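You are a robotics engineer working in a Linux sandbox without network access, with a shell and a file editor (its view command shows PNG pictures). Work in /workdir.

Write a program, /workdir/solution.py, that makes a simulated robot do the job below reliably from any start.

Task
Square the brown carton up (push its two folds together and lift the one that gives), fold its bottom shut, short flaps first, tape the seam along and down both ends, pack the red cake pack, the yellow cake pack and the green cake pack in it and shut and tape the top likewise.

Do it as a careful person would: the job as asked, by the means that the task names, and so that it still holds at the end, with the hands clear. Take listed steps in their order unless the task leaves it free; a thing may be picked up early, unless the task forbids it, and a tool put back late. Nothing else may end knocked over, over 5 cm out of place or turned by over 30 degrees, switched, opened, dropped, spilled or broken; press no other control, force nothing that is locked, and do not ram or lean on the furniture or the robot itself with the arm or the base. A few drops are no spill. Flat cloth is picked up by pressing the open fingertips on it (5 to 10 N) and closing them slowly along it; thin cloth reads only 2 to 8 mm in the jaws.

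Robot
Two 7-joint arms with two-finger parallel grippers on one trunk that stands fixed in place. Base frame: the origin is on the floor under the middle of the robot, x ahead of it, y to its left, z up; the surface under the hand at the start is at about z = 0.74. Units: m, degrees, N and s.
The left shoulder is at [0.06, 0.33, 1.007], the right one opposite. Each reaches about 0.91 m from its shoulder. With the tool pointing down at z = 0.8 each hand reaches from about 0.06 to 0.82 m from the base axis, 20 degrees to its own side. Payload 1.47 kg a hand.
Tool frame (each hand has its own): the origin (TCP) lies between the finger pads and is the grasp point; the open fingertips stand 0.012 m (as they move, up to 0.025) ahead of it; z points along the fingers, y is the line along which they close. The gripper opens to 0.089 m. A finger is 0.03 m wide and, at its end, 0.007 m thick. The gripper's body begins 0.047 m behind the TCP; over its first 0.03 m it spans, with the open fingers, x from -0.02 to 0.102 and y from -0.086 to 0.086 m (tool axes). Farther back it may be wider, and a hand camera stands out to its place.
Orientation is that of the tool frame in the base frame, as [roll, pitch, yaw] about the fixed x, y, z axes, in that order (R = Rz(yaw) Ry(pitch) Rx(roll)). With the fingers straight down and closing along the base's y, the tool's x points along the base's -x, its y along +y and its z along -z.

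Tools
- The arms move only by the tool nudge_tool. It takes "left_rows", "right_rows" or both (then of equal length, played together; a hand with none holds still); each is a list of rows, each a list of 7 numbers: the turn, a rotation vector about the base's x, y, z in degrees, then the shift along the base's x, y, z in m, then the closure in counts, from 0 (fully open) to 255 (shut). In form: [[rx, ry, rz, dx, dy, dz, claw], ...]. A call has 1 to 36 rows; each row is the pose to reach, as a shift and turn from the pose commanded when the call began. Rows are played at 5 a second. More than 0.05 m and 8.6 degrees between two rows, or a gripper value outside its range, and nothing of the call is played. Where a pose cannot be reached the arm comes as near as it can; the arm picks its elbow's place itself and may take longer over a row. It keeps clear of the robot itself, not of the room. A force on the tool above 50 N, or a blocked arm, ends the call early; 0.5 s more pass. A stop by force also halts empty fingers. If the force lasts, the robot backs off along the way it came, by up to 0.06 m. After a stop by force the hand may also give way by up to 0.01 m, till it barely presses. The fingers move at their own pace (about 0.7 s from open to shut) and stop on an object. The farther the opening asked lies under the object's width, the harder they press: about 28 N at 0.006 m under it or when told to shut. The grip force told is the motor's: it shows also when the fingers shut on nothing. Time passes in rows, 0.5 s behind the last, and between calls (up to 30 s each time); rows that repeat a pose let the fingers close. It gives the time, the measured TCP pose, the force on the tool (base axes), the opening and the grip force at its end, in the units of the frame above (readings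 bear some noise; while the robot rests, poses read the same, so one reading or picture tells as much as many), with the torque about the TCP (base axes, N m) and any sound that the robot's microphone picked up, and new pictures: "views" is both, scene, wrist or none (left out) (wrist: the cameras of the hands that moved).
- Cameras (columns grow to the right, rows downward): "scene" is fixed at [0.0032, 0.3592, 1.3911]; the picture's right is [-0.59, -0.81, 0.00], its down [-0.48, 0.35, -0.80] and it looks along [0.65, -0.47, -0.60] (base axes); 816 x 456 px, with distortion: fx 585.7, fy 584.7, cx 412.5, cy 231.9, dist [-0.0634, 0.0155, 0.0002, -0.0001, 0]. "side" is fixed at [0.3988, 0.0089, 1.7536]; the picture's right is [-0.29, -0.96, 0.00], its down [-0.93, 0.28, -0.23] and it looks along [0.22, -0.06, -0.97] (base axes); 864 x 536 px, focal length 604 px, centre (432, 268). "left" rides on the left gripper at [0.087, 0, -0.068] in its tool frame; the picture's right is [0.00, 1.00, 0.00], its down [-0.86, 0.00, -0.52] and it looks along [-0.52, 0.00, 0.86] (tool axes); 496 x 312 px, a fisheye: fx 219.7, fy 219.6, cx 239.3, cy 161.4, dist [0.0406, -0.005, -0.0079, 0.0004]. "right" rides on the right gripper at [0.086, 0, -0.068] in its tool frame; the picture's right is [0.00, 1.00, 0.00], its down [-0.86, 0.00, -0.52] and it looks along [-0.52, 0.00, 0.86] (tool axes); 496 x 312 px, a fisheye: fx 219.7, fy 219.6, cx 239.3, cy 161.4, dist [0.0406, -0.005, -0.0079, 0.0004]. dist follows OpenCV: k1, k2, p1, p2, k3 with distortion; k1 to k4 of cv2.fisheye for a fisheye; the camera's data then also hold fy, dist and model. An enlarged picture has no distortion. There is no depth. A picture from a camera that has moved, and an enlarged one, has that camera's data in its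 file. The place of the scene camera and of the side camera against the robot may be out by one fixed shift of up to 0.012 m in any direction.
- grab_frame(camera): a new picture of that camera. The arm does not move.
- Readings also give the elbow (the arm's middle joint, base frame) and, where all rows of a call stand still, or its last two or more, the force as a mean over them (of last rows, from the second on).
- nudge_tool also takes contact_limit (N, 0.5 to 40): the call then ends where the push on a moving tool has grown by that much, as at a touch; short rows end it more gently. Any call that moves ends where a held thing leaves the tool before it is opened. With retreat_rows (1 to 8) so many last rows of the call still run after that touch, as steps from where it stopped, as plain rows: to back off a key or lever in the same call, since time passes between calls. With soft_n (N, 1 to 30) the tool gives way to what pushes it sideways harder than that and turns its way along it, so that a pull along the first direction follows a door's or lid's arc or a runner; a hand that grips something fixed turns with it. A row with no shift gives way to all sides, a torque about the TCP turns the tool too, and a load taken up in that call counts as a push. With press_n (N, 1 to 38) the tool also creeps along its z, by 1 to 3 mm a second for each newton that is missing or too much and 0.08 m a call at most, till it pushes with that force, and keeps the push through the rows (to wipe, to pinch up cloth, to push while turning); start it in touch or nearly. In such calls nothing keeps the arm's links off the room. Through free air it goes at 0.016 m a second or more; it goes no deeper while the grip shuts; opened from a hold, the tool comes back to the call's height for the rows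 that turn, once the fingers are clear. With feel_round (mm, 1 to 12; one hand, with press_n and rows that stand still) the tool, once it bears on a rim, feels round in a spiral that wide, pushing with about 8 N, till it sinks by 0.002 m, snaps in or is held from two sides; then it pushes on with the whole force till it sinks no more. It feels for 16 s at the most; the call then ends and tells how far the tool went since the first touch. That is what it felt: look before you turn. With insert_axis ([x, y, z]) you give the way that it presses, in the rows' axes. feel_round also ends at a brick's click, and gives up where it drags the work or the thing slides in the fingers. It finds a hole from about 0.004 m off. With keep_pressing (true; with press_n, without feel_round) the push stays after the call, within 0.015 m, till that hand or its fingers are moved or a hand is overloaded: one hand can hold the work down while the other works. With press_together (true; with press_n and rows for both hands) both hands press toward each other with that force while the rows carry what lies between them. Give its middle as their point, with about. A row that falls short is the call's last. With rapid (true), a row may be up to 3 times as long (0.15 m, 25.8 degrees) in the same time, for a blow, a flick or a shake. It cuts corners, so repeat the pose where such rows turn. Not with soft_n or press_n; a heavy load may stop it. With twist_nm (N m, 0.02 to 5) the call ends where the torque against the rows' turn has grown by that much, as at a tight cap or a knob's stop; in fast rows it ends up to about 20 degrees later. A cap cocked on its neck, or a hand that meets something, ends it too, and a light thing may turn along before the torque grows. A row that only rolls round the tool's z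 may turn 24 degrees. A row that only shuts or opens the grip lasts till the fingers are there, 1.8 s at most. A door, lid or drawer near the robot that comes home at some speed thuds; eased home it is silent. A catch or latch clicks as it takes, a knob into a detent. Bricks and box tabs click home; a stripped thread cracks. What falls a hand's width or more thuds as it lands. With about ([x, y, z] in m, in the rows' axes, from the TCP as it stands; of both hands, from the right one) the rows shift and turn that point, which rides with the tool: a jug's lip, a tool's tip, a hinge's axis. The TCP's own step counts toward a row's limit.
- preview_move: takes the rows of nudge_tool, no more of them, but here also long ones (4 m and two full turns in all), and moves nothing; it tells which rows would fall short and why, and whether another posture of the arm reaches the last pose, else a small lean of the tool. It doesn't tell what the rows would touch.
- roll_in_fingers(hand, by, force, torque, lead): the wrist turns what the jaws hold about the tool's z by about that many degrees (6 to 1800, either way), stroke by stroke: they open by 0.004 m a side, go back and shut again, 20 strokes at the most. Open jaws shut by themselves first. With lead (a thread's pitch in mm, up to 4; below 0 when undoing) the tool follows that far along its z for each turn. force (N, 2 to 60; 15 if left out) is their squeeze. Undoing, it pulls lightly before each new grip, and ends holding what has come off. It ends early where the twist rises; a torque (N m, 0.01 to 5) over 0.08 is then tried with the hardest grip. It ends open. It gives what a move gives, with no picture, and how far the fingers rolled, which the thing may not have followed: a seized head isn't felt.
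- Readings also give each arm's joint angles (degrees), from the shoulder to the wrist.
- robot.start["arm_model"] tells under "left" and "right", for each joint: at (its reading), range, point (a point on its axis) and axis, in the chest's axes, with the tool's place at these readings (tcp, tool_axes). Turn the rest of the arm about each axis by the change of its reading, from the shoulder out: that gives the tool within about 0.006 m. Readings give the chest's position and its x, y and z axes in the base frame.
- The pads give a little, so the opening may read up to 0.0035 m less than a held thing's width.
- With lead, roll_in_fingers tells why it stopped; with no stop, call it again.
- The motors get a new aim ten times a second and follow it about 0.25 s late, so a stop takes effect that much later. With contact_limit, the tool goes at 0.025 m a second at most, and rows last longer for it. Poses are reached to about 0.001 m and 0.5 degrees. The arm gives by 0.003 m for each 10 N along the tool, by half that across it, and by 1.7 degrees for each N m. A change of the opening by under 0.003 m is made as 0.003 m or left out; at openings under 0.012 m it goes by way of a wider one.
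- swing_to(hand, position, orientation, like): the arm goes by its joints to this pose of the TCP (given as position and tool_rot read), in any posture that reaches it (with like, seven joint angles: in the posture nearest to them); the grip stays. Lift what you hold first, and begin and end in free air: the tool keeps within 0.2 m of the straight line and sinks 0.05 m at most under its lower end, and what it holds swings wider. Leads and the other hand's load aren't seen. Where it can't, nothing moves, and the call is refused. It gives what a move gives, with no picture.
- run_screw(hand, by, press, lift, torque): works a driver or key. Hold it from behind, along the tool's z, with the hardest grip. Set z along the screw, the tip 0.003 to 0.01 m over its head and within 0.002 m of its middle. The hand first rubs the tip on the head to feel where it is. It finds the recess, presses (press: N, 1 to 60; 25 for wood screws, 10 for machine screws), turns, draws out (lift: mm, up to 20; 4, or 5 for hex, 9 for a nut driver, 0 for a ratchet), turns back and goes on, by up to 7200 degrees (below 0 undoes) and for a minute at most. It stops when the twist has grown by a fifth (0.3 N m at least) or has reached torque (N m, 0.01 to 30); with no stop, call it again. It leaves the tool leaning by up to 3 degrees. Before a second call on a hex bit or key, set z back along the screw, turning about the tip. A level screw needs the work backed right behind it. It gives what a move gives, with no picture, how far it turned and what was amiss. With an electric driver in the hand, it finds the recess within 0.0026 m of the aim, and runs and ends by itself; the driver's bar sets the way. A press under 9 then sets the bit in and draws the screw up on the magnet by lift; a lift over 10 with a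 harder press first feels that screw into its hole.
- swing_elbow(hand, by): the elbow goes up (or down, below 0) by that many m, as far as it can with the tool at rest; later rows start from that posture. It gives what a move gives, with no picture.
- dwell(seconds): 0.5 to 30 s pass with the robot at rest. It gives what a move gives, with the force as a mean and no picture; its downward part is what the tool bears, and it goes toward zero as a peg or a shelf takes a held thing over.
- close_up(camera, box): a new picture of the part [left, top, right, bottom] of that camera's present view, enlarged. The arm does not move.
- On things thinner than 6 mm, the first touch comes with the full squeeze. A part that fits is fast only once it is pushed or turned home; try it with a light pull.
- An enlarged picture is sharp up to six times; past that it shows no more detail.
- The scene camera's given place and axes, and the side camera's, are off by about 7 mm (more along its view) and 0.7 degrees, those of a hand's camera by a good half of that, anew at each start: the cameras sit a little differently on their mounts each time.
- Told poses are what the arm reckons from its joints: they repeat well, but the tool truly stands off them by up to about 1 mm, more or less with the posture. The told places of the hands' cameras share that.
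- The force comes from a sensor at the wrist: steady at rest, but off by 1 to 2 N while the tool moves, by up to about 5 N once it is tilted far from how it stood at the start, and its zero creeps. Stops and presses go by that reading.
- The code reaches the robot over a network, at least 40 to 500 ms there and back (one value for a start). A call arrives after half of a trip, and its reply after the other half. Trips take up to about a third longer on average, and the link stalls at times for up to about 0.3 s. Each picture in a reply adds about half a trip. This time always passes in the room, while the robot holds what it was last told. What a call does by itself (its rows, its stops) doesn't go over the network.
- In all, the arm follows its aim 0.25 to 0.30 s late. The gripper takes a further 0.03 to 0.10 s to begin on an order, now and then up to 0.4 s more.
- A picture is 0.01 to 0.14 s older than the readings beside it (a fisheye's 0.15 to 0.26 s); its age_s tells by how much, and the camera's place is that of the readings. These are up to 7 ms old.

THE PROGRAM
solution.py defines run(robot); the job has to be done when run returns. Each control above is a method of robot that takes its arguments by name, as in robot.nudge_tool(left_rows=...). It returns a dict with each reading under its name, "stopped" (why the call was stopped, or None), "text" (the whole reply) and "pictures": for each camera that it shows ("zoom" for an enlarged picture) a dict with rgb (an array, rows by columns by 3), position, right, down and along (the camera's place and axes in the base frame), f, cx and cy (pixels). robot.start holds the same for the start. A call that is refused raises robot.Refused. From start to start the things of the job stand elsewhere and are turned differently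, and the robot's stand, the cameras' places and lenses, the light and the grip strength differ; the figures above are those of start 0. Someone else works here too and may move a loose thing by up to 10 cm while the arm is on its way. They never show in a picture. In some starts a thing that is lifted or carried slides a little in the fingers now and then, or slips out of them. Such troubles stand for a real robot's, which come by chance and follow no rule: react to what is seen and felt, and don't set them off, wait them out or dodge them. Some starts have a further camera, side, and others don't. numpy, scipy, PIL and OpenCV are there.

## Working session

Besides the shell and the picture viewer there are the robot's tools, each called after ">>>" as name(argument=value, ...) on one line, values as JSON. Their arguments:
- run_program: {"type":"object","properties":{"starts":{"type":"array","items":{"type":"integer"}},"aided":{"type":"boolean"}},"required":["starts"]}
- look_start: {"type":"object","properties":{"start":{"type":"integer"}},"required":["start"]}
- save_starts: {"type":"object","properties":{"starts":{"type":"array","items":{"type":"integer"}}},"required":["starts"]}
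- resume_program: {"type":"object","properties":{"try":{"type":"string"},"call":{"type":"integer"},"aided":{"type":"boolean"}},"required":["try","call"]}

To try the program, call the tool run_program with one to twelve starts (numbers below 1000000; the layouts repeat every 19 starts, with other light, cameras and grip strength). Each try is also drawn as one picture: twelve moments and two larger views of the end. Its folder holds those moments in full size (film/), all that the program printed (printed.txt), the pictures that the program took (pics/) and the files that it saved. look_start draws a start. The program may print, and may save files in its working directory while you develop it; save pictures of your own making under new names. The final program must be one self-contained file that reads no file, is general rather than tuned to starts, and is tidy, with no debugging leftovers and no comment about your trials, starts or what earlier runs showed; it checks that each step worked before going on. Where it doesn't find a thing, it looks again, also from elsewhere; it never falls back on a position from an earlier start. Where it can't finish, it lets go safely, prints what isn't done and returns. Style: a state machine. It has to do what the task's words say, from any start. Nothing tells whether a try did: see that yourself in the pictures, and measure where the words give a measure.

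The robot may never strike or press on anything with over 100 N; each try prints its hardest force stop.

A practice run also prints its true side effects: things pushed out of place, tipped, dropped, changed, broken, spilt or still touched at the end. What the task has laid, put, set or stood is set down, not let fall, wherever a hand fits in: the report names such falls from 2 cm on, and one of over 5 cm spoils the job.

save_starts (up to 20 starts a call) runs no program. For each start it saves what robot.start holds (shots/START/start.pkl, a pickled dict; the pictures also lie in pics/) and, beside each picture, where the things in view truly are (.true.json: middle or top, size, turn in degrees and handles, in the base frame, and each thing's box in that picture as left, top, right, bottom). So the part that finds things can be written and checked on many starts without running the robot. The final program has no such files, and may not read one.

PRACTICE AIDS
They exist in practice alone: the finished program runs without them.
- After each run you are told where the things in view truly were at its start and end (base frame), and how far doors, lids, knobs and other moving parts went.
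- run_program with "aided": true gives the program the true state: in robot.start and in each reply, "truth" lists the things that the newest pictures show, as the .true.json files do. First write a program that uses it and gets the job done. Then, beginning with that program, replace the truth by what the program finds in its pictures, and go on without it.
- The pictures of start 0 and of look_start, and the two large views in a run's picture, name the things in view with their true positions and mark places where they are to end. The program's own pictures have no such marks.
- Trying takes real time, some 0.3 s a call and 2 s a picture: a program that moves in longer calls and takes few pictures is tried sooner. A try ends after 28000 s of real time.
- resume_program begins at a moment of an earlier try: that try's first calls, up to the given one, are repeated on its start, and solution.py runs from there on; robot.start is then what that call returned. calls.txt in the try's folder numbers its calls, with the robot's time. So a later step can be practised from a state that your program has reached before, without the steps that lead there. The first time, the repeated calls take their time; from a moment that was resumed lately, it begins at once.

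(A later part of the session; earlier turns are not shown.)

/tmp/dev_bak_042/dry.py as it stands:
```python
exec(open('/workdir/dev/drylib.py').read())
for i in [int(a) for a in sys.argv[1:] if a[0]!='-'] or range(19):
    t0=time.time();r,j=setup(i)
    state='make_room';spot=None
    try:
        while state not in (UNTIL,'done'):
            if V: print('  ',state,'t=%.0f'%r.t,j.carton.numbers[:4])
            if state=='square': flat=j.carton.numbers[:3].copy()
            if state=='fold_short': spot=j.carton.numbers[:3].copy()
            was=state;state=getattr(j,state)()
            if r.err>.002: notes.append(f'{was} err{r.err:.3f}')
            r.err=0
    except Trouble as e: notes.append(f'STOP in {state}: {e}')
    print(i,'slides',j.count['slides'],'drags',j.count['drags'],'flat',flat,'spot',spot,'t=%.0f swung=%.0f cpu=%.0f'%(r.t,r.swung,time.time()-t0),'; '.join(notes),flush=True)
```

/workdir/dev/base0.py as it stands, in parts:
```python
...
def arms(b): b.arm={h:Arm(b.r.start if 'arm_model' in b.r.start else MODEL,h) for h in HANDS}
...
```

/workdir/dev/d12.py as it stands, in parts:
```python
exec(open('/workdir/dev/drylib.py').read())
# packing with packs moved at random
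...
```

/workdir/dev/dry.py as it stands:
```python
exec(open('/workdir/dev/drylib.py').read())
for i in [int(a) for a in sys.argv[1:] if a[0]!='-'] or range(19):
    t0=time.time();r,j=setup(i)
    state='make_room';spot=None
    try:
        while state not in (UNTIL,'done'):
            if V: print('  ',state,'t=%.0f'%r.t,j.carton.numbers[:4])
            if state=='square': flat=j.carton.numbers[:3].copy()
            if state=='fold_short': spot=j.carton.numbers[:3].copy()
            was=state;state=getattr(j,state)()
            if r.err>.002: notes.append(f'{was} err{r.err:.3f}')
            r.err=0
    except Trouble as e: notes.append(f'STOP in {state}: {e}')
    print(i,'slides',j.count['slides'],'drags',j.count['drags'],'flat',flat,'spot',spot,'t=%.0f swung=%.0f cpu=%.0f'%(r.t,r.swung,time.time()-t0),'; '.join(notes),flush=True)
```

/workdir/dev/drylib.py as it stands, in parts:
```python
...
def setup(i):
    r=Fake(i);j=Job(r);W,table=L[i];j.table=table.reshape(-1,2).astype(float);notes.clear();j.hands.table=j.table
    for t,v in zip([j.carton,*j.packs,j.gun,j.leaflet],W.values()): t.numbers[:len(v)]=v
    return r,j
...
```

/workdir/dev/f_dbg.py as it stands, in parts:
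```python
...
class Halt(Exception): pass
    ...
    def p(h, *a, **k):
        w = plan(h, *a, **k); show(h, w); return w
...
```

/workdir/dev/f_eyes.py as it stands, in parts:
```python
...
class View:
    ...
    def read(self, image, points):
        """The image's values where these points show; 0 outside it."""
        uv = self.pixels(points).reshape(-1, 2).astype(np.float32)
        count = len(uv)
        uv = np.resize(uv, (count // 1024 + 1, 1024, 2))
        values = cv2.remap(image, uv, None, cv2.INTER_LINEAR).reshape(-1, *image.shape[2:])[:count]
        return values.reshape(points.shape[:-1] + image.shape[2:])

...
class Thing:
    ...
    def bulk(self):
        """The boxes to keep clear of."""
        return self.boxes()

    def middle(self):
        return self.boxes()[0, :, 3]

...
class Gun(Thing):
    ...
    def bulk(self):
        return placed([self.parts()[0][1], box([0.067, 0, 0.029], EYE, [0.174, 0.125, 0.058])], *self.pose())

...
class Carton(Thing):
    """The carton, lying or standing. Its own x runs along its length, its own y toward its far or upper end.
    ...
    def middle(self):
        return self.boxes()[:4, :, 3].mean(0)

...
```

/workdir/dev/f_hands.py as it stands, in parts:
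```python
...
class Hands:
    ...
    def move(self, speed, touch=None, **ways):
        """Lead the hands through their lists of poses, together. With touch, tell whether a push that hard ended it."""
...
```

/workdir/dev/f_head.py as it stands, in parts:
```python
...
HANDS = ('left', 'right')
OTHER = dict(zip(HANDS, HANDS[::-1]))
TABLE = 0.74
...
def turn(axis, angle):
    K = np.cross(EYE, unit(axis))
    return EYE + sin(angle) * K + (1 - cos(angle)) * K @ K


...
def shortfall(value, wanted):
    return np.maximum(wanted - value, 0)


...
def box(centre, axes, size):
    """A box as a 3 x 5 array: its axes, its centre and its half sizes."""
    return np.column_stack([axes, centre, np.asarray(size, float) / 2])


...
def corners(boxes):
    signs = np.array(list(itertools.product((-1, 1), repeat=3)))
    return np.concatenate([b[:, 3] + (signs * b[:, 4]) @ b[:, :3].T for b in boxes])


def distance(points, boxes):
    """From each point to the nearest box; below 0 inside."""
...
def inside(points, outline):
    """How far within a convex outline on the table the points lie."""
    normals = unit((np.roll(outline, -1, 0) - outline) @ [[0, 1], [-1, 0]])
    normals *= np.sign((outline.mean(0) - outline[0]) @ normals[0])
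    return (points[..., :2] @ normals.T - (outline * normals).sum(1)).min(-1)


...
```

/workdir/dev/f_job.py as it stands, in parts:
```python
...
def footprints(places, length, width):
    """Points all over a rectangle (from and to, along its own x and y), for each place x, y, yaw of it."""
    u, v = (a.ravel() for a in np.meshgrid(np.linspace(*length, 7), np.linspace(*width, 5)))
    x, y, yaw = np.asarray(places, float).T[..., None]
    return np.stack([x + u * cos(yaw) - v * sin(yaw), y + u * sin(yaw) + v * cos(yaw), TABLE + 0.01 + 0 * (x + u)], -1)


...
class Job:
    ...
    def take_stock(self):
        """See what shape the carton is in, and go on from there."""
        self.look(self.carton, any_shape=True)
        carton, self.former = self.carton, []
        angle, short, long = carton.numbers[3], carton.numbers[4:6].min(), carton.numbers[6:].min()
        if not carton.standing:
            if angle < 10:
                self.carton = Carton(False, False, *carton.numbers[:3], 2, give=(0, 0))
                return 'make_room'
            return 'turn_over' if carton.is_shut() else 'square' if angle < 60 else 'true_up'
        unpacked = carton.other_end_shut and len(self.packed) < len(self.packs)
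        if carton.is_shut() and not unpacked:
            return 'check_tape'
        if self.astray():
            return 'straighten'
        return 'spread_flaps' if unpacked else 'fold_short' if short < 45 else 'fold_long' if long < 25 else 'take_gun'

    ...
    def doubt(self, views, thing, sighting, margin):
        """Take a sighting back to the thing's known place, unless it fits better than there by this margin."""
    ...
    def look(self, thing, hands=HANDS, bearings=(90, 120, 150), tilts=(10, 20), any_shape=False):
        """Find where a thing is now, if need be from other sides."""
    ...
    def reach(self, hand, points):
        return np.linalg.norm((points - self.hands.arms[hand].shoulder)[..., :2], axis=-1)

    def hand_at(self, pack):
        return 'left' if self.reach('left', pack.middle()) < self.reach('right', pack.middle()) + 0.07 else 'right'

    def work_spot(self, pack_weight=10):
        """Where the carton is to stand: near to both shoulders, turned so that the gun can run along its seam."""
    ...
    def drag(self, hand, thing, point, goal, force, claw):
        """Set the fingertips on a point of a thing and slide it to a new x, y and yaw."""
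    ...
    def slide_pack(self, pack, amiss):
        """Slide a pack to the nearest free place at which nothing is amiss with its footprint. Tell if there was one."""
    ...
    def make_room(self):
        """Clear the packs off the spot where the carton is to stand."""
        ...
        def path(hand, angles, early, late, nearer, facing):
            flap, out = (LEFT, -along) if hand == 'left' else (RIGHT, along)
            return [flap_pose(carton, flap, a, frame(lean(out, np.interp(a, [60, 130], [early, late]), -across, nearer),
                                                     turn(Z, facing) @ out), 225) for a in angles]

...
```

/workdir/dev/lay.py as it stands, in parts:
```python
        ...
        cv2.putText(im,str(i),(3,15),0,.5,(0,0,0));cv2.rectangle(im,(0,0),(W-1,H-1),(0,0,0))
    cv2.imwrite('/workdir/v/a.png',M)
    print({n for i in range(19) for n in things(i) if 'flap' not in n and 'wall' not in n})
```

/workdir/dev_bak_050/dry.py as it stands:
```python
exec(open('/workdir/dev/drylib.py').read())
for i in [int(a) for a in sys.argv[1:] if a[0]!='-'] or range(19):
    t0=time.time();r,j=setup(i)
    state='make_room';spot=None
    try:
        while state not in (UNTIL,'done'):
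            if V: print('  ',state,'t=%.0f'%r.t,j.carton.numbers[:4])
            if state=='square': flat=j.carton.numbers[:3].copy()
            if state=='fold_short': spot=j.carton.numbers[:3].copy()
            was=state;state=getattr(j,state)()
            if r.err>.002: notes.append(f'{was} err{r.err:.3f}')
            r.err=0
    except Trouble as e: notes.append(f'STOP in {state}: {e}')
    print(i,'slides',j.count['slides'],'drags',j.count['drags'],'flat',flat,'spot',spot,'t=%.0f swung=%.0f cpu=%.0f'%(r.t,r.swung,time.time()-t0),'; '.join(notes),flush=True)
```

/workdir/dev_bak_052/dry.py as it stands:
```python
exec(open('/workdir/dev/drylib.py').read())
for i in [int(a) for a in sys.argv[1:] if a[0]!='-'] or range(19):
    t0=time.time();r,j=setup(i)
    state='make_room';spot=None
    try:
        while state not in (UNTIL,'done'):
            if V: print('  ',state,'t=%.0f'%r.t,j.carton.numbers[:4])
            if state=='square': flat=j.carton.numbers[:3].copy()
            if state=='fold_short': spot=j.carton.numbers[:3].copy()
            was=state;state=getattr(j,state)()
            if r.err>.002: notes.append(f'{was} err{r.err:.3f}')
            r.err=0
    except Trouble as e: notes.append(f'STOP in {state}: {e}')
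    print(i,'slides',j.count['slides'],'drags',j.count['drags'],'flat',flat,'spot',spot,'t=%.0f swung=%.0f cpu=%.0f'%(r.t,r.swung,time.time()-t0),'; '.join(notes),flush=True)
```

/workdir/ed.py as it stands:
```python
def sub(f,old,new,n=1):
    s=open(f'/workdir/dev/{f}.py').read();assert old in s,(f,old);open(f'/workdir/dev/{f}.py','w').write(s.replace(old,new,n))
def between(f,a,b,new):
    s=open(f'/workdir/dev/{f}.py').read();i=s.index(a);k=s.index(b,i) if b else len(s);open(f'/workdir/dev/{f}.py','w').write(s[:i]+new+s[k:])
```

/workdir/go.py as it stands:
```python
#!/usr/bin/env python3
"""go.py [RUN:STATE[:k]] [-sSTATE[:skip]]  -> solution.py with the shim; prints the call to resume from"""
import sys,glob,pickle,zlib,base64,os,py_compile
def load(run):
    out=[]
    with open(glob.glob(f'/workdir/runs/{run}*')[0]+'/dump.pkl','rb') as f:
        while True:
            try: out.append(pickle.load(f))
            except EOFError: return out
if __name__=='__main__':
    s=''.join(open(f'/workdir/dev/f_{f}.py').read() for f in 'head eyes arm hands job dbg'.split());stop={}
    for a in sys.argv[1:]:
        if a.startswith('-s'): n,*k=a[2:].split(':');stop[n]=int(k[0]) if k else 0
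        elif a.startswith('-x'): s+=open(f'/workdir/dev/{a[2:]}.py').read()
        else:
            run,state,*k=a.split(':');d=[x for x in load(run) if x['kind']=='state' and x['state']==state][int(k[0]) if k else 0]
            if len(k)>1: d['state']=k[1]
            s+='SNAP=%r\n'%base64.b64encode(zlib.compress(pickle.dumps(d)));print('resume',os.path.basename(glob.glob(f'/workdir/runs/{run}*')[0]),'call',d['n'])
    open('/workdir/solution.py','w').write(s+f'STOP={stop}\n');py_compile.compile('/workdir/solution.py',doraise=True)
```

```bash
cd /workdir; grep -H -E "has moved|not where" runs/0{48,50,52,56}_start*/log.txt | cut -c1-150; cat > /tmp/draw.py <<'EOF'
exec(open('/workdir/dev/drylib.py').read())
def draw(j,title=''):
    S=600;im=np.full((int(1.0*S),int(1.3*S),3),255,np.uint8)
    f=lambda p:np.rint(np.column_stack([(0.55-p[:,1])*S,(1.15-p[:,0])*S])).astype(np.int32)
    cv2.polylines(im,[f(j.table)],True,(0,150,0),1)
    for t,c in zip([j.carton,*j.packs,j.gun,j.leaflet],[(0,80,150),(0,0,255),(0,200,220),(0,180,0),(255,0,0),(100,100,100)]):
        for b in t.bulk(): cv2.polylines(im,[cv2.convexHull(f(corners([b])))],True,c,1)
    for h in HANDS:
        for R in (.6,.7): cv2.circle(im,tuple(f(j.hands.arms[h].shoulder[None])[0].tolist()),int(R*S),(200,200,200),1)
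    cv2.putText(im,title,(5,20),0,.7,(0,0,0),2)
    return im
ims=[]
for i in (3,14,15,18):
    r,j=setup(i);a=draw(j,str(i));state='make_room'
    while state=='make_room': state=j.make_room()
    j.carton=Carton(True,True,*j.work_spot(),90,(0,0,-30,-30))
    ims.append(np.hstack([a,draw(j)]))
cv2.imwrite('/workdir/v/a.png',cv2.resize(np.vstack(ims),None,fx=.6,fy=.6,interpolation=cv2.INTER_AREA))
EOF
python3 /tmp/draw.py
```

```text
runs/048_start1/log.txt:fold_long: the carton has moved
runs/048_start6/log.txt:pack: the green pack is not where it was
runs/050_start11/log.txt:tape: the carton has moved
runs/050_start12/log.txt:bring_carton: the carton has moved
runs/050_start12/log.txt:true_up: the carton has moved
runs/050_start8/log.txt:true_up: the carton has moved
runs/050_start8/log.txt:true_up: the carton has moved
runs/050_start9/log.txt:fold_long: the carton has moved
runs/052_start7/log.txt:pack: the carton has moved
runs/052_start8/log.txt:pack: the green pack is not where it was
runs/056_start33/log.txt:tape: the carton has moved
runs/056_start34/log.txt:bring_carton: the carton has moved
```

View /workdir/v/a.png

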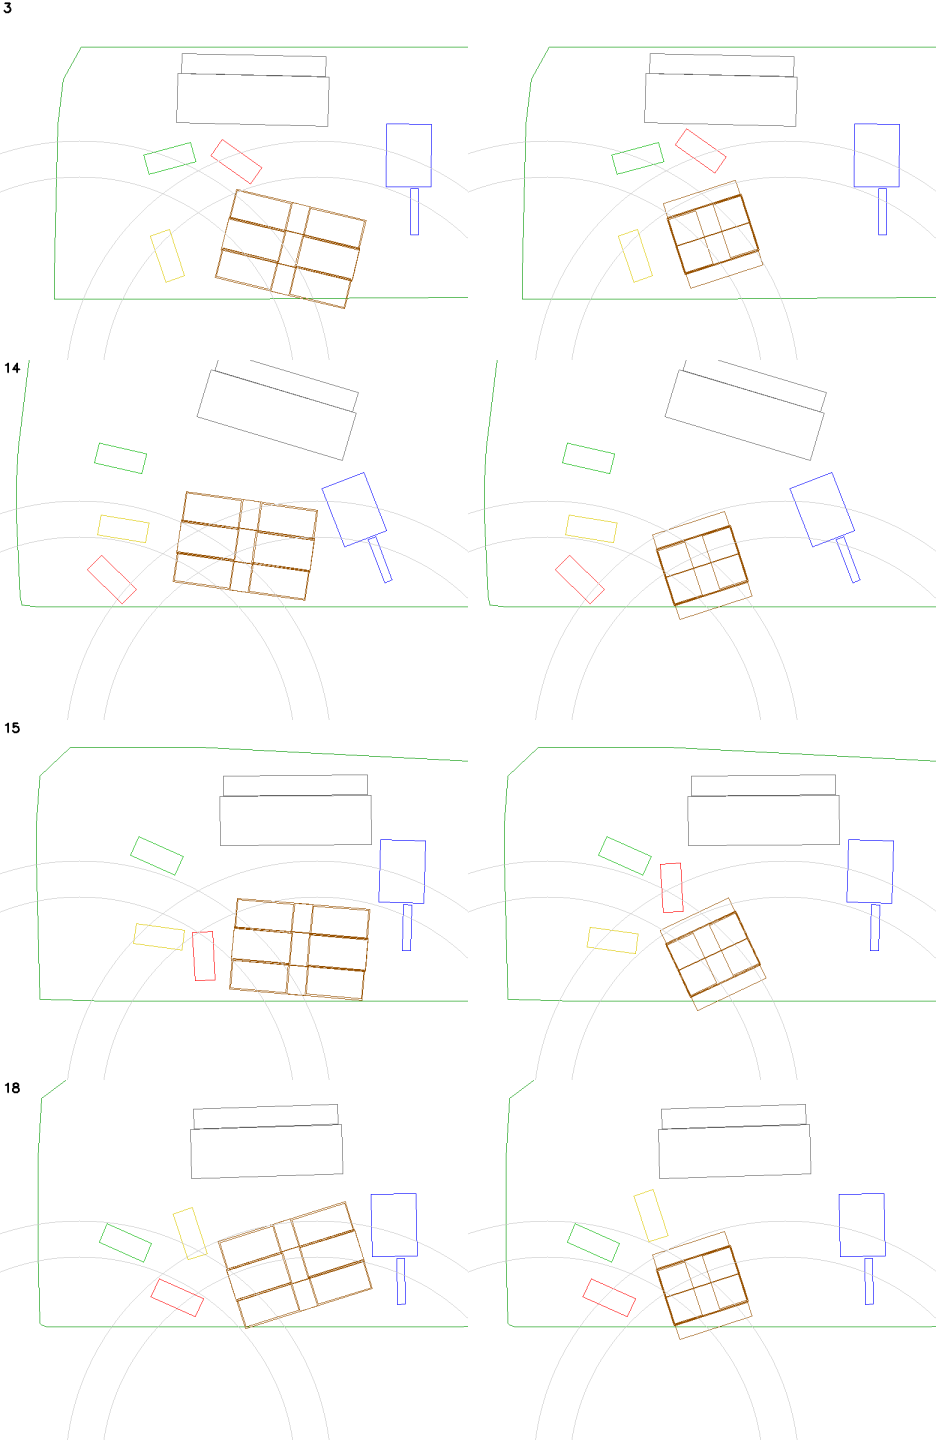

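```bash
cd /workdir; cat > /tmp/e3.py <<'EOF'
import sys; sys.path.insert(0,'/workdir')
from ed import *
between('f_job','    def slide_pack(self, pack, amiss):','    def bring_carton','''    def slide_pack(self, pack, amiss):
        """Slide a pack to the nearest free place at which nothing is amiss with its footprint. Tell if there was one.

        On its way it had better not brush another pack, and may not touch anything else."""
        shifts = np.array(list(itertools.product(np.arange(-0.26, 0.2, 0.01), np.arange(-0.26, 0.3, 0.01), [0])))
        half, hand = pack.size[:2] / 2, self.hand_at(pack)
        bodies = np.array([footprints(pack.numbers + f * shifts, (-half[0], half[0]), (-half[1], half[1]))
                           for f in np.linspace(0, 1, 9)])
        cost = np.linalg.norm(shifts, axis=1) + 6 * amiss(bodies[-1]) + 20 * shortfall(inside(bodies[-1], self.table).min(1), 0.02)
        for weight, others in ((8, self.others(pack)), (100, self.others(*self.packs))):
            gaps = distance(bodies, others).min(2)
            cost += weight * shortfall(gaps.min(0), np.minimum(gaps[0], 0.008)) + 2 * shortfall(gaps[-1], 0.03)
        shift = shifts[cost.argmin()]
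        for hand in (hand, OTHER[hand]) if np.linalg.norm(shift) > 0.005 else ():
            with contextlib.suppress(NoWay):
                self.drag(hand, pack, pack.middle() + Z * pack.size[2] / 2, pack.numbers + shift, 3.5, 200)
                self.count['slides'] += 1
                self.look(pack, [hand])
                return True
        return False

    def make_room(self):
        """Clear the packs off the spot where the carton is to stand, the leftmost first and far enough for the rest."""
        x, y, yaw = self.work_spot(pack_weight=1)
        zone = [box([x, y, TABLE], turn(Z, yaw), [0.30, 0.26, 0.1])]
        in_way = [pack for pack in self.packs if distance(corners(pack.bulk()), zone).min() < 0.005 and self.count['slides'] < 4]
        for behind, pack in reversed([*enumerate(sorted(in_way, key=lambda pack: pack.numbers[1]))]):
            if self.slide_pack(pack, lambda body: shortfall(distance(body, zone).min(1), 0.03 + 0.08 * behind)
                               + 0.4 * shortfall(0.62, self.reach('left', body.mean(1)))):
                return 'make_room'
        return 'bring_carton'

''')
EOF
python3 /tmp/e3.py; export OMP_NUM_THREADS=1; sed -i 's/for i in (3,14,15,18):/for i in (3,8,10,11,12,13,15,18):/; s/ims.append(np.hstack(\[a,draw(j)\]))/ims.append(np.hstack([a,draw(j,str(j.count["slides"]))])[100:520])/; s/np.vstack(ims),None,fx=.6,fy=.6/np.vstack([np.hstack(ims[k:k+2]) for k in range(0,len(ims),2)]),None,fx=.45,fy=.45/; s/(5,20),0,.7/(5,130),0,1.2/' /tmp/draw.py; cp /tmp/draw.py dev/d13.py; python3 dev/d13.py
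```

```text
(no output)
```

View /workdir/v/a.png

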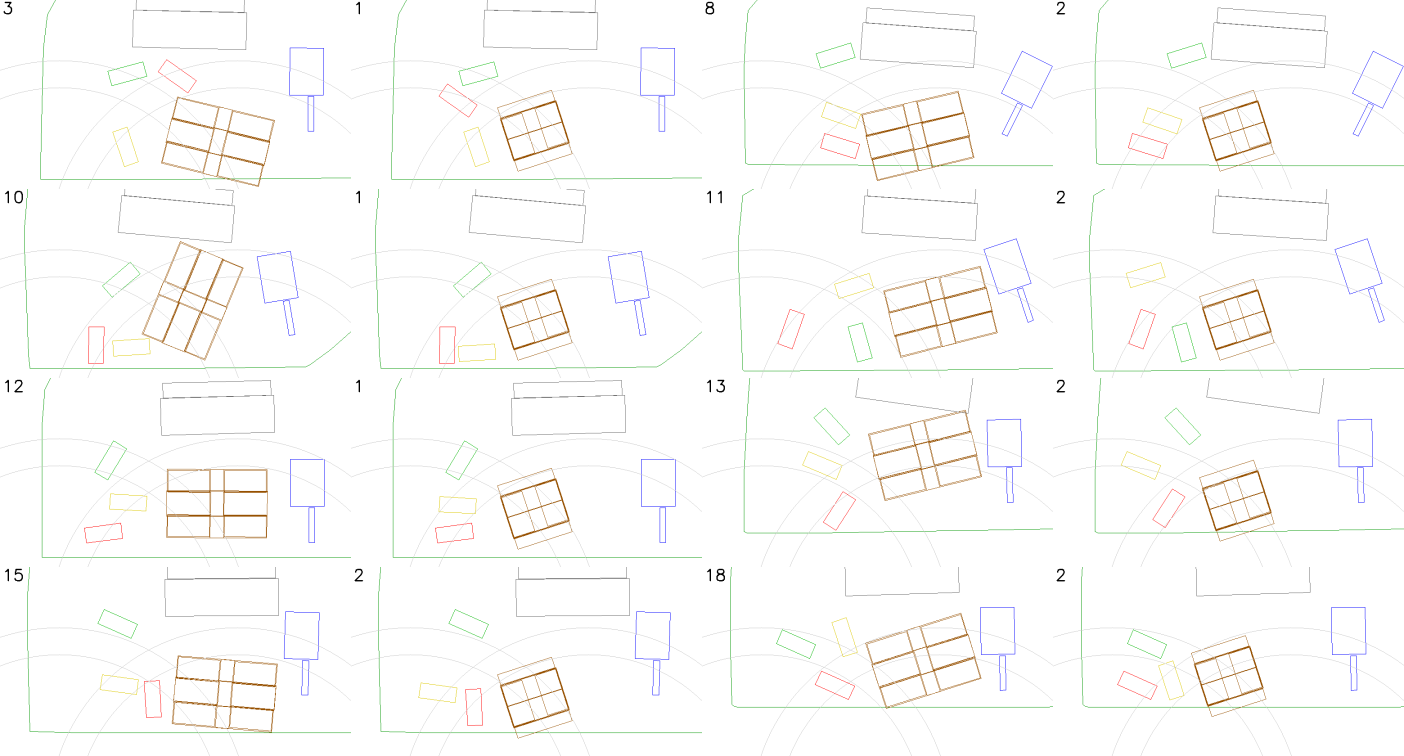

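```bash
cd /workdir; export OMP_NUM_THREADS=1; (timeout 575 python3 dev/dry.py 18 0 1 2 3 4 5 6 7 8 > /tmp/l.txt 2>&1 &  timeout 575 python3 dev/dry.py 14 9 10 11 12 13 15 16 17 > /tmp/r.txt 2>&1; wait); cat /tmp/l.txt /tmp/r.txt | sed 's/[lr]:pack.way_to NONE;* *//g' | cut -c1-400
```

```text
18 slides 2 drags 1 flat [  0.58  -0.09 -85.  ] spot [  0.58  -0.1  -72.  ] t=873 swung=7153 cpu=45 
0 slides 0 drags 1 flat [  0.5   -0.14 -85.  ] spot [  0.5   -0.14 -72.  ] t=864 swung=7167 cpu=41 
1 slides 0 drags 0 flat [   0.53   -0.09 -103.54] spot [  0.5   -0.13 -72.  ] t=855 swung=7054 cpu=38 l:carry.make c0.2
2 slides 0 drags 1 flat [  0.46  -0.14 -95.  ] spot [  0.47  -0.15 -72.  ] t=859 swung=6919 cpu=44 r:square.<lambda> c0.2; r:carry.make c0.2; 
3 slides 2 drags 0 flat [   0.48   -0.18 -103.55] spot [  0.5   -0.13 -72.  ] t=909 swung=7676 cpu=41 l:carry.make j0.1; r:pack.way_to r0.1; 
4 slides 1 drags 1 flat [  0.53  -0.12 -85.  ] spot [  0.53  -0.13 -72.  ] t=871 swung=6937 cpu=38 
5 slides 0 drags 1 flat [  0.49  -0.09 -85.  ] spot [  0.5   -0.13 -72.  ] t=861 swung=6975 cpu=36 
6 slides 0 drags 1 flat [  0.56  -0.09 -90.  ] spot [  0.54  -0.13 -72.  ] t=870 swung=7412 cpu=44 r:square.<lambda> c0.2; l:pack.way_to r0.1; 
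7 slides 1 drags 1 flat [  0.52  -0.12 -85.  ] spot [  0.52  -0.13 -72.  ] t=871 swung=6945 cpu=47 l:carry.make c0.2; 
8 slides 3 drags 1 flat [  0.5   -0.12 -85.  ] spot [  0.5   -0.13 -72.  ] t=928 swung=7722 cpu=49 l:pack.way_to r-0.1; 
14 slides 1 drags 1 flat [  0.58  -0.06 -85.  ] spot [  0.58  -0.1  -72.  ] t=864 swung=7155 cpu=38 
9 slides 0 drags 1 flat [  0.5   -0.12 -85.  ] spot [  0.5   -0.13 -72.  ] t=865 swung=7046 cpu=42 l:carry.make c0.2; 
10 slides 2 drags 1 flat [  0.5   -0.12 -90.  ] spot [  0.5   -0.13 -72.  ] t=883 swung=7175 cpu=44 
11 slides 2 drags 1 flat [  0.5   -0.12 -85.  ] spot [  0.5   -0.13 -72.  ] t=889 swung=7213 cpu=43 l:carry.make c0.2; 
12 slides 1 drags 0 flat [  0.52  -0.17 -90.22] spot [  0.5   -0.13 -72.  ] t=875 swung=7136 cpu=37 
13 slides 3 drags 1 flat [  0.53  -0.12 -85.  ] spot [  0.53  -0.13 -72.  ] t=919 swung=7599 cpu=48 
15 slides 3 drags 1 flat [  0.5   -0.12 -85.  ] spot [  0.5   -0.13 -72.  ] t=922 swung=7653 cpu=44 l:carry.make j0.1; 
16 slides 0 drags 1 flat [  0.49  -0.12 -85.  ] spot [  0.5   -0.13 -72.  ] t=880 swung=7326 cpu=44 l:carry.make c0.2; 
17 slides 0 drags 1 flat [  0.43  -0.08 -90.  ] spot [  0.5   -0.13 -72.  ] t=889 swung=7720 cpu=40 r:carry.make c0.1; r:push_pack.back c0.1; pair l:push_pack.push 0.1; 
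```

```bash
cd /workdir
./go.py
```

```text
(no output)
```

>>> run_program(starts=[41,52,56,43,44,45,46,47,49,50,51,54], aided=true)

```text
start 41: the program ran to its end; ended at 1502 s after 762 calls; force stops 0; side effects: none; picture: runs/057_start41/film.png
truly, at the start (base frame, m): brown carton middle [0.478, -0.176, 0.742], turned -103.0 degrees; red cake pack middle [0.702, -0.104, 0.759], turned -126.0 degrees; brown carton inside top [0.439, -0.167, 0.823], turned -103.0 degrees; yellow cake pack middle [0.441, 0.086, 0.759], turned -161.0 degrees; green cake pack middle [0.712, 0.081, 0.759], turned -76.0 degrees; brown carton back wall middle [0.441, -0.331, 0.751], turned to 178.0 degrees (shut 90.0, open 0.0); brown carton back top flap middle [0.525, -0.351, 0.751], turned to 0.0 degrees (shut 90.0, open 0.0); brown carton right wall middle [0.435, -0.356, 0.745], turned to 2.0 degrees (shut 90.0, open 0.0); brown carton right top flap middle [0.515, -0.375, 0.745], turned to -0.0 degrees (shut 90.0, open 0.0); brown carton back bottom flap middle [0.357, -0.311, 0.751], turned to 0.0 degrees (shut 90.0, open 0.0); brown carton right bottom flap middle [0.355, -0.337, 0.745], turned to -0.0 degrees (shut 90.0, open 0.0); brown carton front top flap middle [0.562, -0.196, 0.742], turned to 0.0 degrees (shut 90.0, open 0.0); brown carton left wall middle [0.483, -0.151, 0.748], turned to 2.0 degrees (shut 90.0, open 0.0); brown carton left top flap middle [0.564, -0.17, 0.748], turned to 0.0 degrees (shut 90.0, open 0.0); brown carton front bottom flap middle [0.394, -0.156, 0.742], turned to 0.0 degrees (shut 90.0, open 0.0); brown carton left bottom flap middle [0.403, -0.132, 0.748], turned to 0.0 degrees (shut 90.0, open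 0.0)
truly, at the end (base frame, m): brown carton middle [0.548, -0.112, 0.787], turned -73.0 degrees; red cake pack middle [0.495, -0.211, 0.766], turned -161.0 degrees; brown carton inside top [0.47, -0.136, 0.748], turned -73.0 degrees; yellow cake pack middle [0.449, -0.064, 0.766], turned -161.0 degrees; green cake pack middle [0.468, -0.139, 0.766], turned 18.0 degrees; brown carton right top flap middle [0.49, -0.201, 0.829], turned to 90.0 degrees (shut 90.0, open 0.0); brown carton left top flap middle [0.451, -0.075, 0.829], turned to 90.0 degrees (shut 90.0, open 0.0); brown carton right wall middle [0.503, -0.24, 0.787], turned to 88.7 degrees (shut 90.0, open 0.0); brown carton left wall middle [0.438, -0.036, 0.787], turned to 88.7 degrees (shut 90.0, open 0.0); brown carton front top flap middle [0.509, -0.124, 0.833], turned to 90.3 degrees (shut 90.0, open 0.0); brown carton back top flap middle [0.432, -0.152, 0.833], turned to 90.3 degrees (shut 90.0, open 0.0); brown carton left bottom flap middle [0.451, -0.075, 0.745], turned to 89.7 degrees (shut 90.0, open 0.0); brown carton back wall middle [0.393, -0.164, 0.787], turned to 91.3 degrees (shut 90.0, open 0.0); brown carton front bottom flap middle [0.509, -0.124, 0.742], turned to 90.0 degrees (shut 90.0, open 0.0); brown carton back bottom flap middle [0.432, -0.152, 0.742], turned to 90.0 degrees (shut 90.0, open 0.0); blue tape gun middle [0.652, -0.583, 0.769], turned 0.0 degrees
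truly, parts that move: brown carton back wall turns from 90 (shut) to 0 (open) degrees: 178 at the start, 45 to 178 on the way, 91.3 at the end; brown carton back top flap turns from 90 (shut) to 0 (open) degrees: 0 at the start, -32.8 to 90.3 on the way, 90.3 at the end; brown carton right wall turns from 90 (shut) to 0 (open) degrees: 2 at the start, 2 to 135 on the way, 88.7 at the end; brown carton right top flap turns from 90 (shut) to 0 (open) degrees: -0 at the start, -0 to 115.7 on the way, 90 at the end; brown carton back bottom flap turns from 90 (shut) to 0 (open) degrees: 0 at the start, 0 to 90.3 on the way, 90 at the end; brown carton right bottom flap turns from 90 (shut) to 0 (open) degrees: -0 at the start, -0 to 121.5 on the way, 89.7 at the end; brown carton front top flap turns from 90 (shut) to 0 (open) degrees: 0 at the start, -58.7 to 90.3 on the way, 90.3 at the end; brown carton left wall turns from 90 (shut) to 0 (open) degrees: 2 at the start, 2 to 135 on the way, 88.7 at the end

start 52: the program ran to its end; ended at 1194 s after 747 calls; force stops 1, the hardest at 50 N; side effects: none; picture: runs/057_start52/film.png
truly, at the start (base frame, m): brown carton middle [0.646, -0.049, 0.742], turned -98.0 degrees; red cake pack middle [0.542, 0.239, 0.759], turned -134.0 degrees; brown carton inside top [0.606, -0.043, 0.823], turned -98.0 degrees; yellow cake pack middle [0.683, 0.209, 0.759], turned -100.0 degrees; green cake pack middle [0.882, 0.217, 0.759], turned -105.0 degrees; brown carton left bottom flap middle [0.567, -0.013, 0.748], turned to 0.0 degrees (shut 90.0, open 0.0); brown carton front bottom flap middle [0.56, -0.037, 0.742], turned to 0.0 degrees (shut 90.0, open 0.0); brown carton back bottom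 flap middle [0.538, -0.195, 0.751], turned to 0.0 degrees (shut 90.0, open 0.0); brown carton left wall middle [0.649, -0.024, 0.748], turned to 2.0 degrees (shut 90.0, open 0.0); brown carton back wall middle [0.623, -0.207, 0.751], turned to 178.0 degrees (shut 90.0, open 0.0)
truly, at the end (base frame, m): brown carton middle [0.637, -0.083, 0.787], turned -73.0 degrees; red cake pack middle [0.583, -0.183, 0.766], turned -161.0 degrees; brown carton inside top [0.559, -0.107, 0.748], turned -73.0 degrees; yellow cake pack middle [0.542, -0.034, 0.766], turned -161.0 degrees; green cake pack middle [0.559, -0.109, 0.766], turned -163.0 degrees; brown carton left top flap middle [0.541, -0.046, 0.83], turned to 88.5 degrees (shut 90.0, open 0.0); brown carton front top flap middle [0.606, -0.093, 0.858], turned to 52.7 degrees (shut 90.0, open 0.0); brown carton back top flap middle [0.513, -0.126, 0.858], turned to 52.9 degrees (shut 90.0, open 0.0); brown carton left wall middle [0.528, -0.007, 0.787], turned to 88.4 degrees (shut 90.0, open 0.0); brown carton right top flap middle [0.578, -0.173, 0.83], turned to 88.5 degrees (shut 90.0, open 0.0); brown carton back wall middle [0.482, -0.136, 0.787], turned to 91.6 degrees (shut 90.0, open 0.0); brown carton left bottom flap middle [0.541, -0.046, 0.745], turned to 89.7 degrees (shut 90.0, open 0.0); brown carton front bottom flap middle [0.598, -0.095, 0.742], turned to 90.0 degrees (shut 90.0, open 0.0); brown carton back bottom flap middle [0.521, -0.124, 0.742], turned to 90.0 degrees (shut 90.0, open 0.0); brown carton right wall middle [0.591, -0.211, 0.787], turned to 88.4 degrees (shut 90.0, open 0.0); blue tape gun middle [0.804, -0.213, 0.769], turned -148.0 degrees
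truly, parts that move: brown carton left bottom flap turns from 90 (shut) to 0 (open) degrees: 0 at the start, 0 to 121.8 on the way, 89.7 at the end; brown carton front bottom flap turns from 90 (shut) to 0 (open) degrees: 0 at the start, 0 to 90.3 on the way, 90 at the end; brown carton back bottom flap turns from 90 (shut) to 0 (open) degrees: 0 at the start, 0 to 90.3 on the way, 90 at the end; brown carton left wall turns from 90 (shut) to 0 (open) degrees: 2 at the start, 2 to 135 on the way, 88.4 at the end; brown carton back wall turns from 90 (shut) to 0 (open) degrees: 178 at the start, 45 to 178 on the way, 91.6 at the end; brown carton back top flap turns from 90 (shut) to 0 (open) degrees: 0 at the start, -39.5 to 90.3 on the way, 52.9 at the end; brown carton left top flap turns from 90 (shut) to 0 (open) degrees: 0 at the start, 0 to 114.8 on the way, 88.5 at the end; brown carton front top flap turns from 90 (shut) to 0 (open) degrees: 0 at the start, -55 to 90.3 on the way, 52.7 at the end

start 56: the program ran to its end; ended at 1359 s after 730 calls; force stops 0; side effects: none; picture: runs/057_start56/film.png
truly, at the start (base frame, m): brown carton middle [0.613, -0.194, 0.742], turned -73.0 degrees; red cake pack middle [0.548, 0.057, 0.759], turned 66.0 degrees; brown carton inside top [0.575, -0.206, 0.823], turned -73.0 degrees; yellow cake pack middle [0.725, 0.021, 0.759], turned 19.0 degrees; green cake pack middle [0.701, 0.201, 0.759], turned -115.0 degrees; brown carton left bottom flap middle [0.527, -0.195, 0.748], turned to 0.0 degrees (shut 90.0, open 0.0); brown carton front bottom flap middle [0.53, -0.22, 0.742], turned to 0.0 degrees (shut 90.0, open 0.0); brown carton back bottom flap middle [0.578, -0.372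, 0.751], turned to 0.0 degrees (shut 90.0, open 0.0); brown carton left wall middle [0.605, -0.17, 0.748], turned to 2.0 degrees (shut 90.0, open 0.0); brown carton right bottom flap middle [0.589, -0.395, 0.745], turned to -0.0 degrees (shut 90.0, open 0.0); brown carton back wall middle [0.66, -0.347, 0.751], turned to 178.0 degrees (shut 90.0, open 0.0); brown carton right wall middle [0.668, -0.371, 0.745], turned to 2.0 degrees (shut 90.0, open 0.0); brown carton left top flap middle [0.684, -0.146, 0.748], turned to 0.0 degrees (shut 90.0, open 0.0); brown carton front top flap middle [0.695, -0.168, 0.742], turned to 0.0 degrees (shut 90.0, open 0.0); brown carton back top flap middle [0.743, -0.321, 0.751], turned to 0.0 degrees (shut 90.0, open 0.0)
truly, at the end (base frame, m): brown carton middle [0.631, -0.077, 0.787], turned -70.0 degrees; red cake pack middle [0.59, -0.174, 0.766], turned 20.0 degrees; brown carton inside top [0.554, -0.104, 0.748], turned -70.0 degrees; yellow cake pack middle [0.528, -0.033, 0.766], turned 20.0 degrees; green cake pack middle [0.557, -0.103, 0.764], turned -160.0 degrees; brown carton right top flap middle [0.576, -0.167, 0.829], turned to 90.0 degrees (shut 90.0, open 0.0); brown carton left top flap middle [0.533, -0.043, 0.829], turned to 90.0 degrees (shut 90.0, open 0.0); brown carton right wall middle [0.59, -0.206, 0.787], turned to 89.5 degrees (shut 90.0, open 0.0); brown carton left wall middle [0.519, -0.004, 0.787], turned to 89.5 degrees (shut 90.0, open 0.0); brown carton back top flap middle [0.516, -0.119, 0.833], turned to 90.3 degrees (shut 90.0, open 0.0); brown carton front top flap middle [0.593, -0.091, 0.833], turned to 90.3 degrees (shut 90.0, open 0.0); brown carton back wall middle [0.478,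 -0.133, 0.787], turned to 90.5 degrees (shut 90.0, open 0.0); brown carton left bottom flap middle [0.533, -0.043, 0.745], turned to 89.7 degrees (shut 90.0, open 0.0); brown carton back bottom flap middle [0.516, -0.119, 0.742], turned to 90.0 degrees (shut 90.0, open 0.0); brown carton front bottom flap middle [0.593, -0.091, 0.742], turned to 90.0 degrees (shut 90.0, open 0.0); blue tape gun middle [0.68, -0.537, 0.769], turned 3.0 degrees
truly, parts that move: brown carton left bottom flap turns from 90 (shut) to 0 (open) degrees: 0 at the start, 0 to 122.9 on the way, 89.7 at the end; brown carton front bottom flap turns from 90 (shut) to 0 (open) degrees: 0 at the start, 0 to 90.3 on the way, 90 at the end; brown carton back bottom flap turns from 90 (shut) to 0 (open) degrees: 0 at the start, 0 to 90.3 on the way, 90 at the end; brown carton left wall turns from 90 (shut) to 0 (open) degrees: 2 at the start, 2 to 135 on the way, 89.5 at the end; brown carton right bottom flap turns from 90 (shut) to 0 (open) degrees: -0 at the start, -0.1 to 122.2 on the way, 89.7 at the end; brown carton back wall turns from 90 (shut) to 0 (open) degrees: 178 at the start, 45 to 178 on the way, 90.5 at the end; brown carton right wall turns from 90 (shut) to 0 (open) degrees: 2 at the start, 2 to 135 on the way, 89.5 at the end; brown carton left top flap turns from 90 (shut) to 0 (open) degrees: 0 at the start, 0 to 116 on the way, 90 at the end

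start 43: the program ran to its end; ended at 1460 s after 831 calls; force stops 0; side effects: none; picture: runs/057_start43/film.png
truly, at the start (base frame, m): brown carton middle [0.473, -0.106, 0.742], turned -49.0 degrees; red cake pack middle [0.358, 0.261, 0.759], turned 76.0 degrees; brown carton inside top [0.443, -0.132, 0.823], turned -49.0 degrees; yellow cake pack middle [0.488, 0.196, 0.759], turned -111.0 degrees; green cake pack middle [0.647, 0.263, 0.759], turned 25.0 degrees; brown carton left bottom flap middle [0.394, -0.141, 0.748], turned to 0.0 degrees (shut 90.0, open 0.0); brown carton front bottom flap middle [0.408, -0.162, 0.742], turned to 0.0 degrees (shut 90.0, open 0.0); brown carton left wall middle [0.456, -0.087, 0.748], turned to 2.0 degrees (shut 90.0, open 0.0); brown carton back bottom flap middle [0.513, -0.283, 0.751], turned to 0.0 degrees (shut 90.0, open 0.0); brown carton left top flap middle [0.518, -0.032, 0.748], turned to 0.0 degrees (shut 90.0, open 0.0); brown carton back wall middle [0.578, -0.226, 0.751], turned to 178.0 degrees (shut 90.0, open 0.0); brown carton front top flap middle [0.538, -0.049, 0.742], turned to 0.0 degrees (shut 90.0, open 0.0); brown carton right bottom flap middle [0.532, -0.299, 0.745], turned to -0.0 degrees (shut 90.0, open 0.0); brown carton back top flap middle [0.643, -0.169, 0.751], turned to 0.0 degrees (shut 90.0, open 0.0); blue tape gun middle [0.468, -0.513, 0.769], turned 17.0 degrees
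truly, at the end (base frame, m): brown carton middle [0.577, -0.099, 0.787], turned -70.0 degrees; red cake pack middle [0.526, -0.202, 0.766], turned 21.0 degrees; brown carton inside top [0.501, -0.127, 0.748], turned -70.0 degrees; yellow cake pack middle [0.471, -0.058, 0.766], turned -159.0 degrees; green cake pack middle [0.503, -0.128, 0.766], turned 20.0 degrees; brown carton right top flap middle [0.523, -0.191, 0.829], turned to 90.0 degrees (shut 90.0, open 0.0); brown carton left top flap middle [0.479, -0.066, 0.829], turned to 90.0 degrees (shut 90.0, open 0.0); brown carton right wall middle [0.538, -0.229, 0.787], turned to 88.7 degrees (shut 90.0, open 0.0); brown carton left wall middle [0.464, -0.028, 0.787], turned to 88.7 degrees (shut 90.0, open 0.0); brown carton front top flap middle [0.539, -0.113, 0.833], turned to 90.3 degrees (shut 90.0, open 0.0); brown carton back top flap middle [0.463, -0.144, 0.833], turned to 90.3 degrees (shut 90.0, open 0.0); brown carton left bottom flap middle [0.479, -0.066, 0.745], turned to 89.7 degrees (shut 90.0, open 0.0); brown carton back wall middle [0.425, -0.158, 0.787], turned to 91.3 degrees (shut 90.0, open 0.0); brown carton front bottom flap middle [0.539, -0.113, 0.742], turned to 90.0 degrees (shut 90.0, open 0.0); brown carton back bottom flap middle [0.463, -0.144, 0.742], turned to 90.0 degrees (shut 90.0, open 0.0); blue tape gun middle [0.466, -0.518, 0.769], turned 16.0 degrees
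truly, parts that move: brown carton left bottom flap turns from 90 (shut) to 0 (open) degrees: 0 at the start, 0 to 122.9 on the way, 89.7 at the end; brown carton front bottom flap turns from 90 (shut) to 0 (open) degrees: 0 at the start, 0 to 90.3 on the way, 90 at the end; brown carton left wall turns from 90 (shut) to 0 (open) degrees: 2 at the start, 2 to 135 on the way, 88.7 at the end; brown carton back bottom flap turns from 90 (shut) to 0 (open) degrees: 0 at the start, 0 to 90.3 on the way, 90 at the end; brown carton left top flap turns from 90 (shut) to 0 (open) degrees: 0 at the start, 0 to 116.3 on the way, 90 at the end; brown carton back wall turns from 90 (shut) to 0 (open) degrees: 178 at the start, 45 to 178 on the way, 91.3 at the end; brown carton front top flap turns from 90 (shut) to 0 (open) degrees: 0 at the start, -46 to 90.3 on the way, 90.3 at the end; brown carton right bottom flap turns from 90 (shut) to 0 (open) degrees: -0 at the start, -0 to 121.7 on the way, 89.7 at the end

start 44: the program ran to its end; ended at 1276 s after 698 calls; force stops 0; side effects: none; picture: runs/057_start44/film.png
truly, at the start (base frame, m): red cake pack middle [0.495, 0.092, 0.759], turned 39.0 degrees; brown carton inside top [0.562, -0.099, 0.823], turned -108.0 degrees; yellow cake pack middle [0.634, 0.156, 0.759], turned -106.0 degrees; green cake pack middle [0.748, 0.104, 0.759], turned -96.0 degrees; brown carton back bottom flap middle [0.467, -0.236, 0.751], turned to 0.0 degrees (shut 90.0, open 0.0); brown carton front bottom flap middle [0.518, -0.084, 0.742], turned to 0.0 degrees (shut 90.0, open 0.0); brown carton left bottom flap middle [0.529, -0.061, 0.748], turned to 0.0 degrees (shut 90.0, open 0.0); brown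 carton right bottom flap middle [0.463, -0.261, 0.745], turned to -0.0 degrees (shut 90.0, open 0.0); brown carton back wall middle [0.549, -0.263, 0.751], turned to 178.0 degrees (shut 90.0, open 0.0); brown carton left wall middle [0.607, -0.087, 0.748], turned to 2.0 degrees (shut 90.0, open 0.0); brown carton right wall middle [0.541, -0.287, 0.745], turned to 2.0 degrees (shut 90.0, open 0.0); brown carton back top flap middle [0.631, -0.29, 0.751], turned to 0.0 degrees (shut 90.0, open 0.0); brown carton left top flap middle [0.686, -0.113, 0.748], turned to 0.0 degrees (shut 90.0, open 0.0); brown carton front top flap middle [0.682, -0.138, 0.742], turned to 0.0 degrees (shut 90.0, open 0.0); brown carton right top flap middle [0.62, -0.313, 0.745], turned to -0.0 degrees (shut 90.0, open 0.0)
truly, at the end (base frame, m): brown carton middle [0.614, -0.113, 0.787], turned -75.0 degrees; red cake pack middle [0.554, -0.211, 0.766], turned 17.0 degrees; brown carton inside top [0.535, -0.133, 0.748], turned -75.0 degrees; yellow cake pack middle [0.516, -0.062, 0.766], turned -163.0 degrees; green cake pack middle [0.535, -0.138, 0.766], turned 15.0 degrees; brown carton left top flap middle [0.52, -0.072, 0.829], turned to 90.0 degrees (shut 90.0, open 0.0); brown carton right top flap middle [0.551, -0.201, 0.829], turned to 90.0 degrees (shut 90.0, open 0.0); brown carton left wall middle [0.508, -0.033, 0.787], turned to 87.9 degrees (shut 90.0, open 0.0); brown carton right wall middle [0.563, -0.239, 0.787], turned to 87.9 degrees (shut 90.0, open 0.0); brown carton back top flap middle [0.497, -0.149, 0.833], turned to 90.3 degrees (shut 90.0, open 0.0); brown carton front top flap middle [0.575, -0.123, 0.833], turned to 90.3 degrees (shut 90.0, open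 0.0); brown carton back wall middle [0.457, -0.16, 0.787], turned to 92.1 degrees (shut 90.0, open 0.0); brown carton left bottom flap middle [0.52, -0.072, 0.745], turned to 89.7 degrees (shut 90.0, open 0.0); blue tape gun middle [0.601, -0.463, 0.769], turned -19.0 degrees; brown carton back bottom flap middle [0.497, -0.149, 0.742], turned to 90.0 degrees (shut 90.0, open 0.0); brown carton front bottom flap middle [0.575, -0.123, 0.742], turned to 90.0 degrees (shut 90.0, open 0.0)
truly, parts that move: brown carton back bottom flap turns from 90 (shut) to 0 (open) degrees: 0 at the start, 0 to 90.3 on the way, 90 at the end; brown carton front bottom flap turns from 90 (shut) to 0 (open) degrees: 0 at the start, 0 to 90.3 on the way, 90 at the end; brown carton left bottom flap turns from 90 (shut) to 0 (open) degrees: 0 at the start, 0 to 118.5 on the way, 89.7 at the end; brown carton right bottom flap turns from 90 (shut) to 0 (open) degrees: -0 at the start, -0 to 124.3 on the way, 89.7 at the end; brown carton back wall turns from 90 (shut) to 0 (open) degrees: 178 at the start, 45 to 178 on the way, 92.1 at the end; brown carton left wall turns from 90 (shut) to 0 (open) degrees: 2 at the start, 2 to 135 on the way, 87.9 at the end; brown carton right wall turns from 90 (shut) to 0 (open) degrees: 2 at the start, 2 to 135 on the way, 87.9 at the end; brown carton back top flap turns from 90 (shut) to 0 (open) degrees: 0 at the start, -49.9 to 90.3 on the way, 90.3 at the end

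start 45: the program ran to its end; ended at 1354 s after 707 calls; force stops 0; side effects: none; picture: runs/057_start45/film.png
truly, at the start (base frame, m): brown carton middle [0.611, -0.088, 0.742], turned -104.0 degrees; red cake pack middle [0.493, 0.194, 0.759], turned -112.0 degrees; brown carton inside top [0.572, -0.078, 0.823], turned -104.0 degrees; yellow cake pack middle [0.662, 0.262, 0.759], turned 179.0 degrees; green cake pack middle [0.697, 0.181, 0.759], turned 174.0 degrees; brown carton left bottom flap middle [0.537, -0.043, 0.748], turned to 0.0 degrees (shut 90.0, open 0.0); brown carton back bottom flap middle [0.487, -0.221, 0.751], turned to 0.0 degrees (shut 90.0, open 0.0); brown carton front bottom flap middle [0.527, -0.066, 0.742], turned to 0.0 degrees (shut 90.0, open 0.0); brown carton right bottom flap middle [0.485, -0.247, 0.745], turned to -0.0 degrees (shut 90.0, open 0.0); brown carton left wall middle [0.617, -0.063, 0.748], turned to 2.0 degrees (shut 90.0, open 0.0); brown carton back wall middle [0.571, -0.243, 0.751], turned to 178.0 degrees (shut 90.0, open 0.0); brown carton right wall middle [0.565, -0.267, 0.745], turned to 2.0 degrees (shut 90.0, open 0.0)
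truly, at the end (base frame, m): brown carton middle [0.618, -0.096, 0.787], turned -68.0 degrees; red cake pack middle [0.574, -0.198, 0.766], turned -157.0 degrees; brown carton inside top [0.542, -0.127, 0.748], turned -68.0 degrees; yellow cake pack middle [0.516, -0.055, 0.766], turned -157.0 degrees; green cake pack middle [0.542, -0.129, 0.766], turned -158.0 degrees; brown carton left top flap middle [0.518, -0.066, 0.829], turned to 90.0 degrees (shut 90.0, open 0.0); brown carton right top flap middle [0.567, -0.189, 0.829], turned to 90.0 degrees (shut 90.0, open 0.0); brown carton back top flap middle [0.505, -0.144, 0.833], turned to 90.3 degrees (shut 90.0, open 0.0); brown carton left wall middle [0.502, -0.029, 0.787], turned to 89.2 degrees (shut 90.0, open 0.0); brown carton front top flap middle [0.58, -0.111, 0.833], turned to 90.3 degrees (shut 90.0, open 0.0); brown carton right wall middle [0.583, -0.227, 0.787], turned to 89.2 degrees (shut 90.0, open 0.0); brown carton back wall middle [0.467, -0.159, 0.787], turned to 90.8 degrees (shut 90.0, open 0.0); brown carton left bottom flap middle [0.518, -0.066, 0.745], turned to 89.7 degrees (shut 90.0, open 0.0); brown carton back bottom flap middle [0.505, -0.144, 0.742], turned to 90.0 degrees (shut 90.0, open 0.0); brown carton front bottom flap middle [0.58, -0.111, 0.742], turned to 90.0 degrees (shut 90.0, open 0.0); blue tape gun middle [0.61, -0.486, 0.769], turned -16.0 degrees
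truly, parts that move: brown carton left bottom flap turns from 90 (shut) to 0 (open) degrees: 0 at the start, 0 to 122.9 on the way, 89.7 at the end; brown carton back bottom flap turns from 90 (shut) to 0 (open) degrees: 0 at the start, 0 to 90.3 on the way, 90 at the end; brown carton front bottom flap turns from 90 (shut) to 0 (open) degrees: 0 at the start, 0 to 90.3 on the way, 90 at the end; brown carton right bottom flap turns from 90 (shut) to 0 (open) degrees: -0 at the start, -0 to 121 on the way, 89.7 at the end; brown carton left wall turns from 90 (shut) to 0 (open) degrees: 2 at the start, 2 to 134 on the way, 89.2 at the end; brown carton back wall turns from 90 (shut) to 0 (open) degrees: 178 at the start, 46 to 178 on the way, 90.8 at the end; brown carton right wall turns from 90 (shut) to 0 (open) degrees: 2 at the start, 2 to 134 on the way, 89.2 at the end; brown carton back top flap turns from 90 (shut) to 0 (open) degrees: 0 at the start, -52.3 to 90.3 on the way, 90.3 at the end

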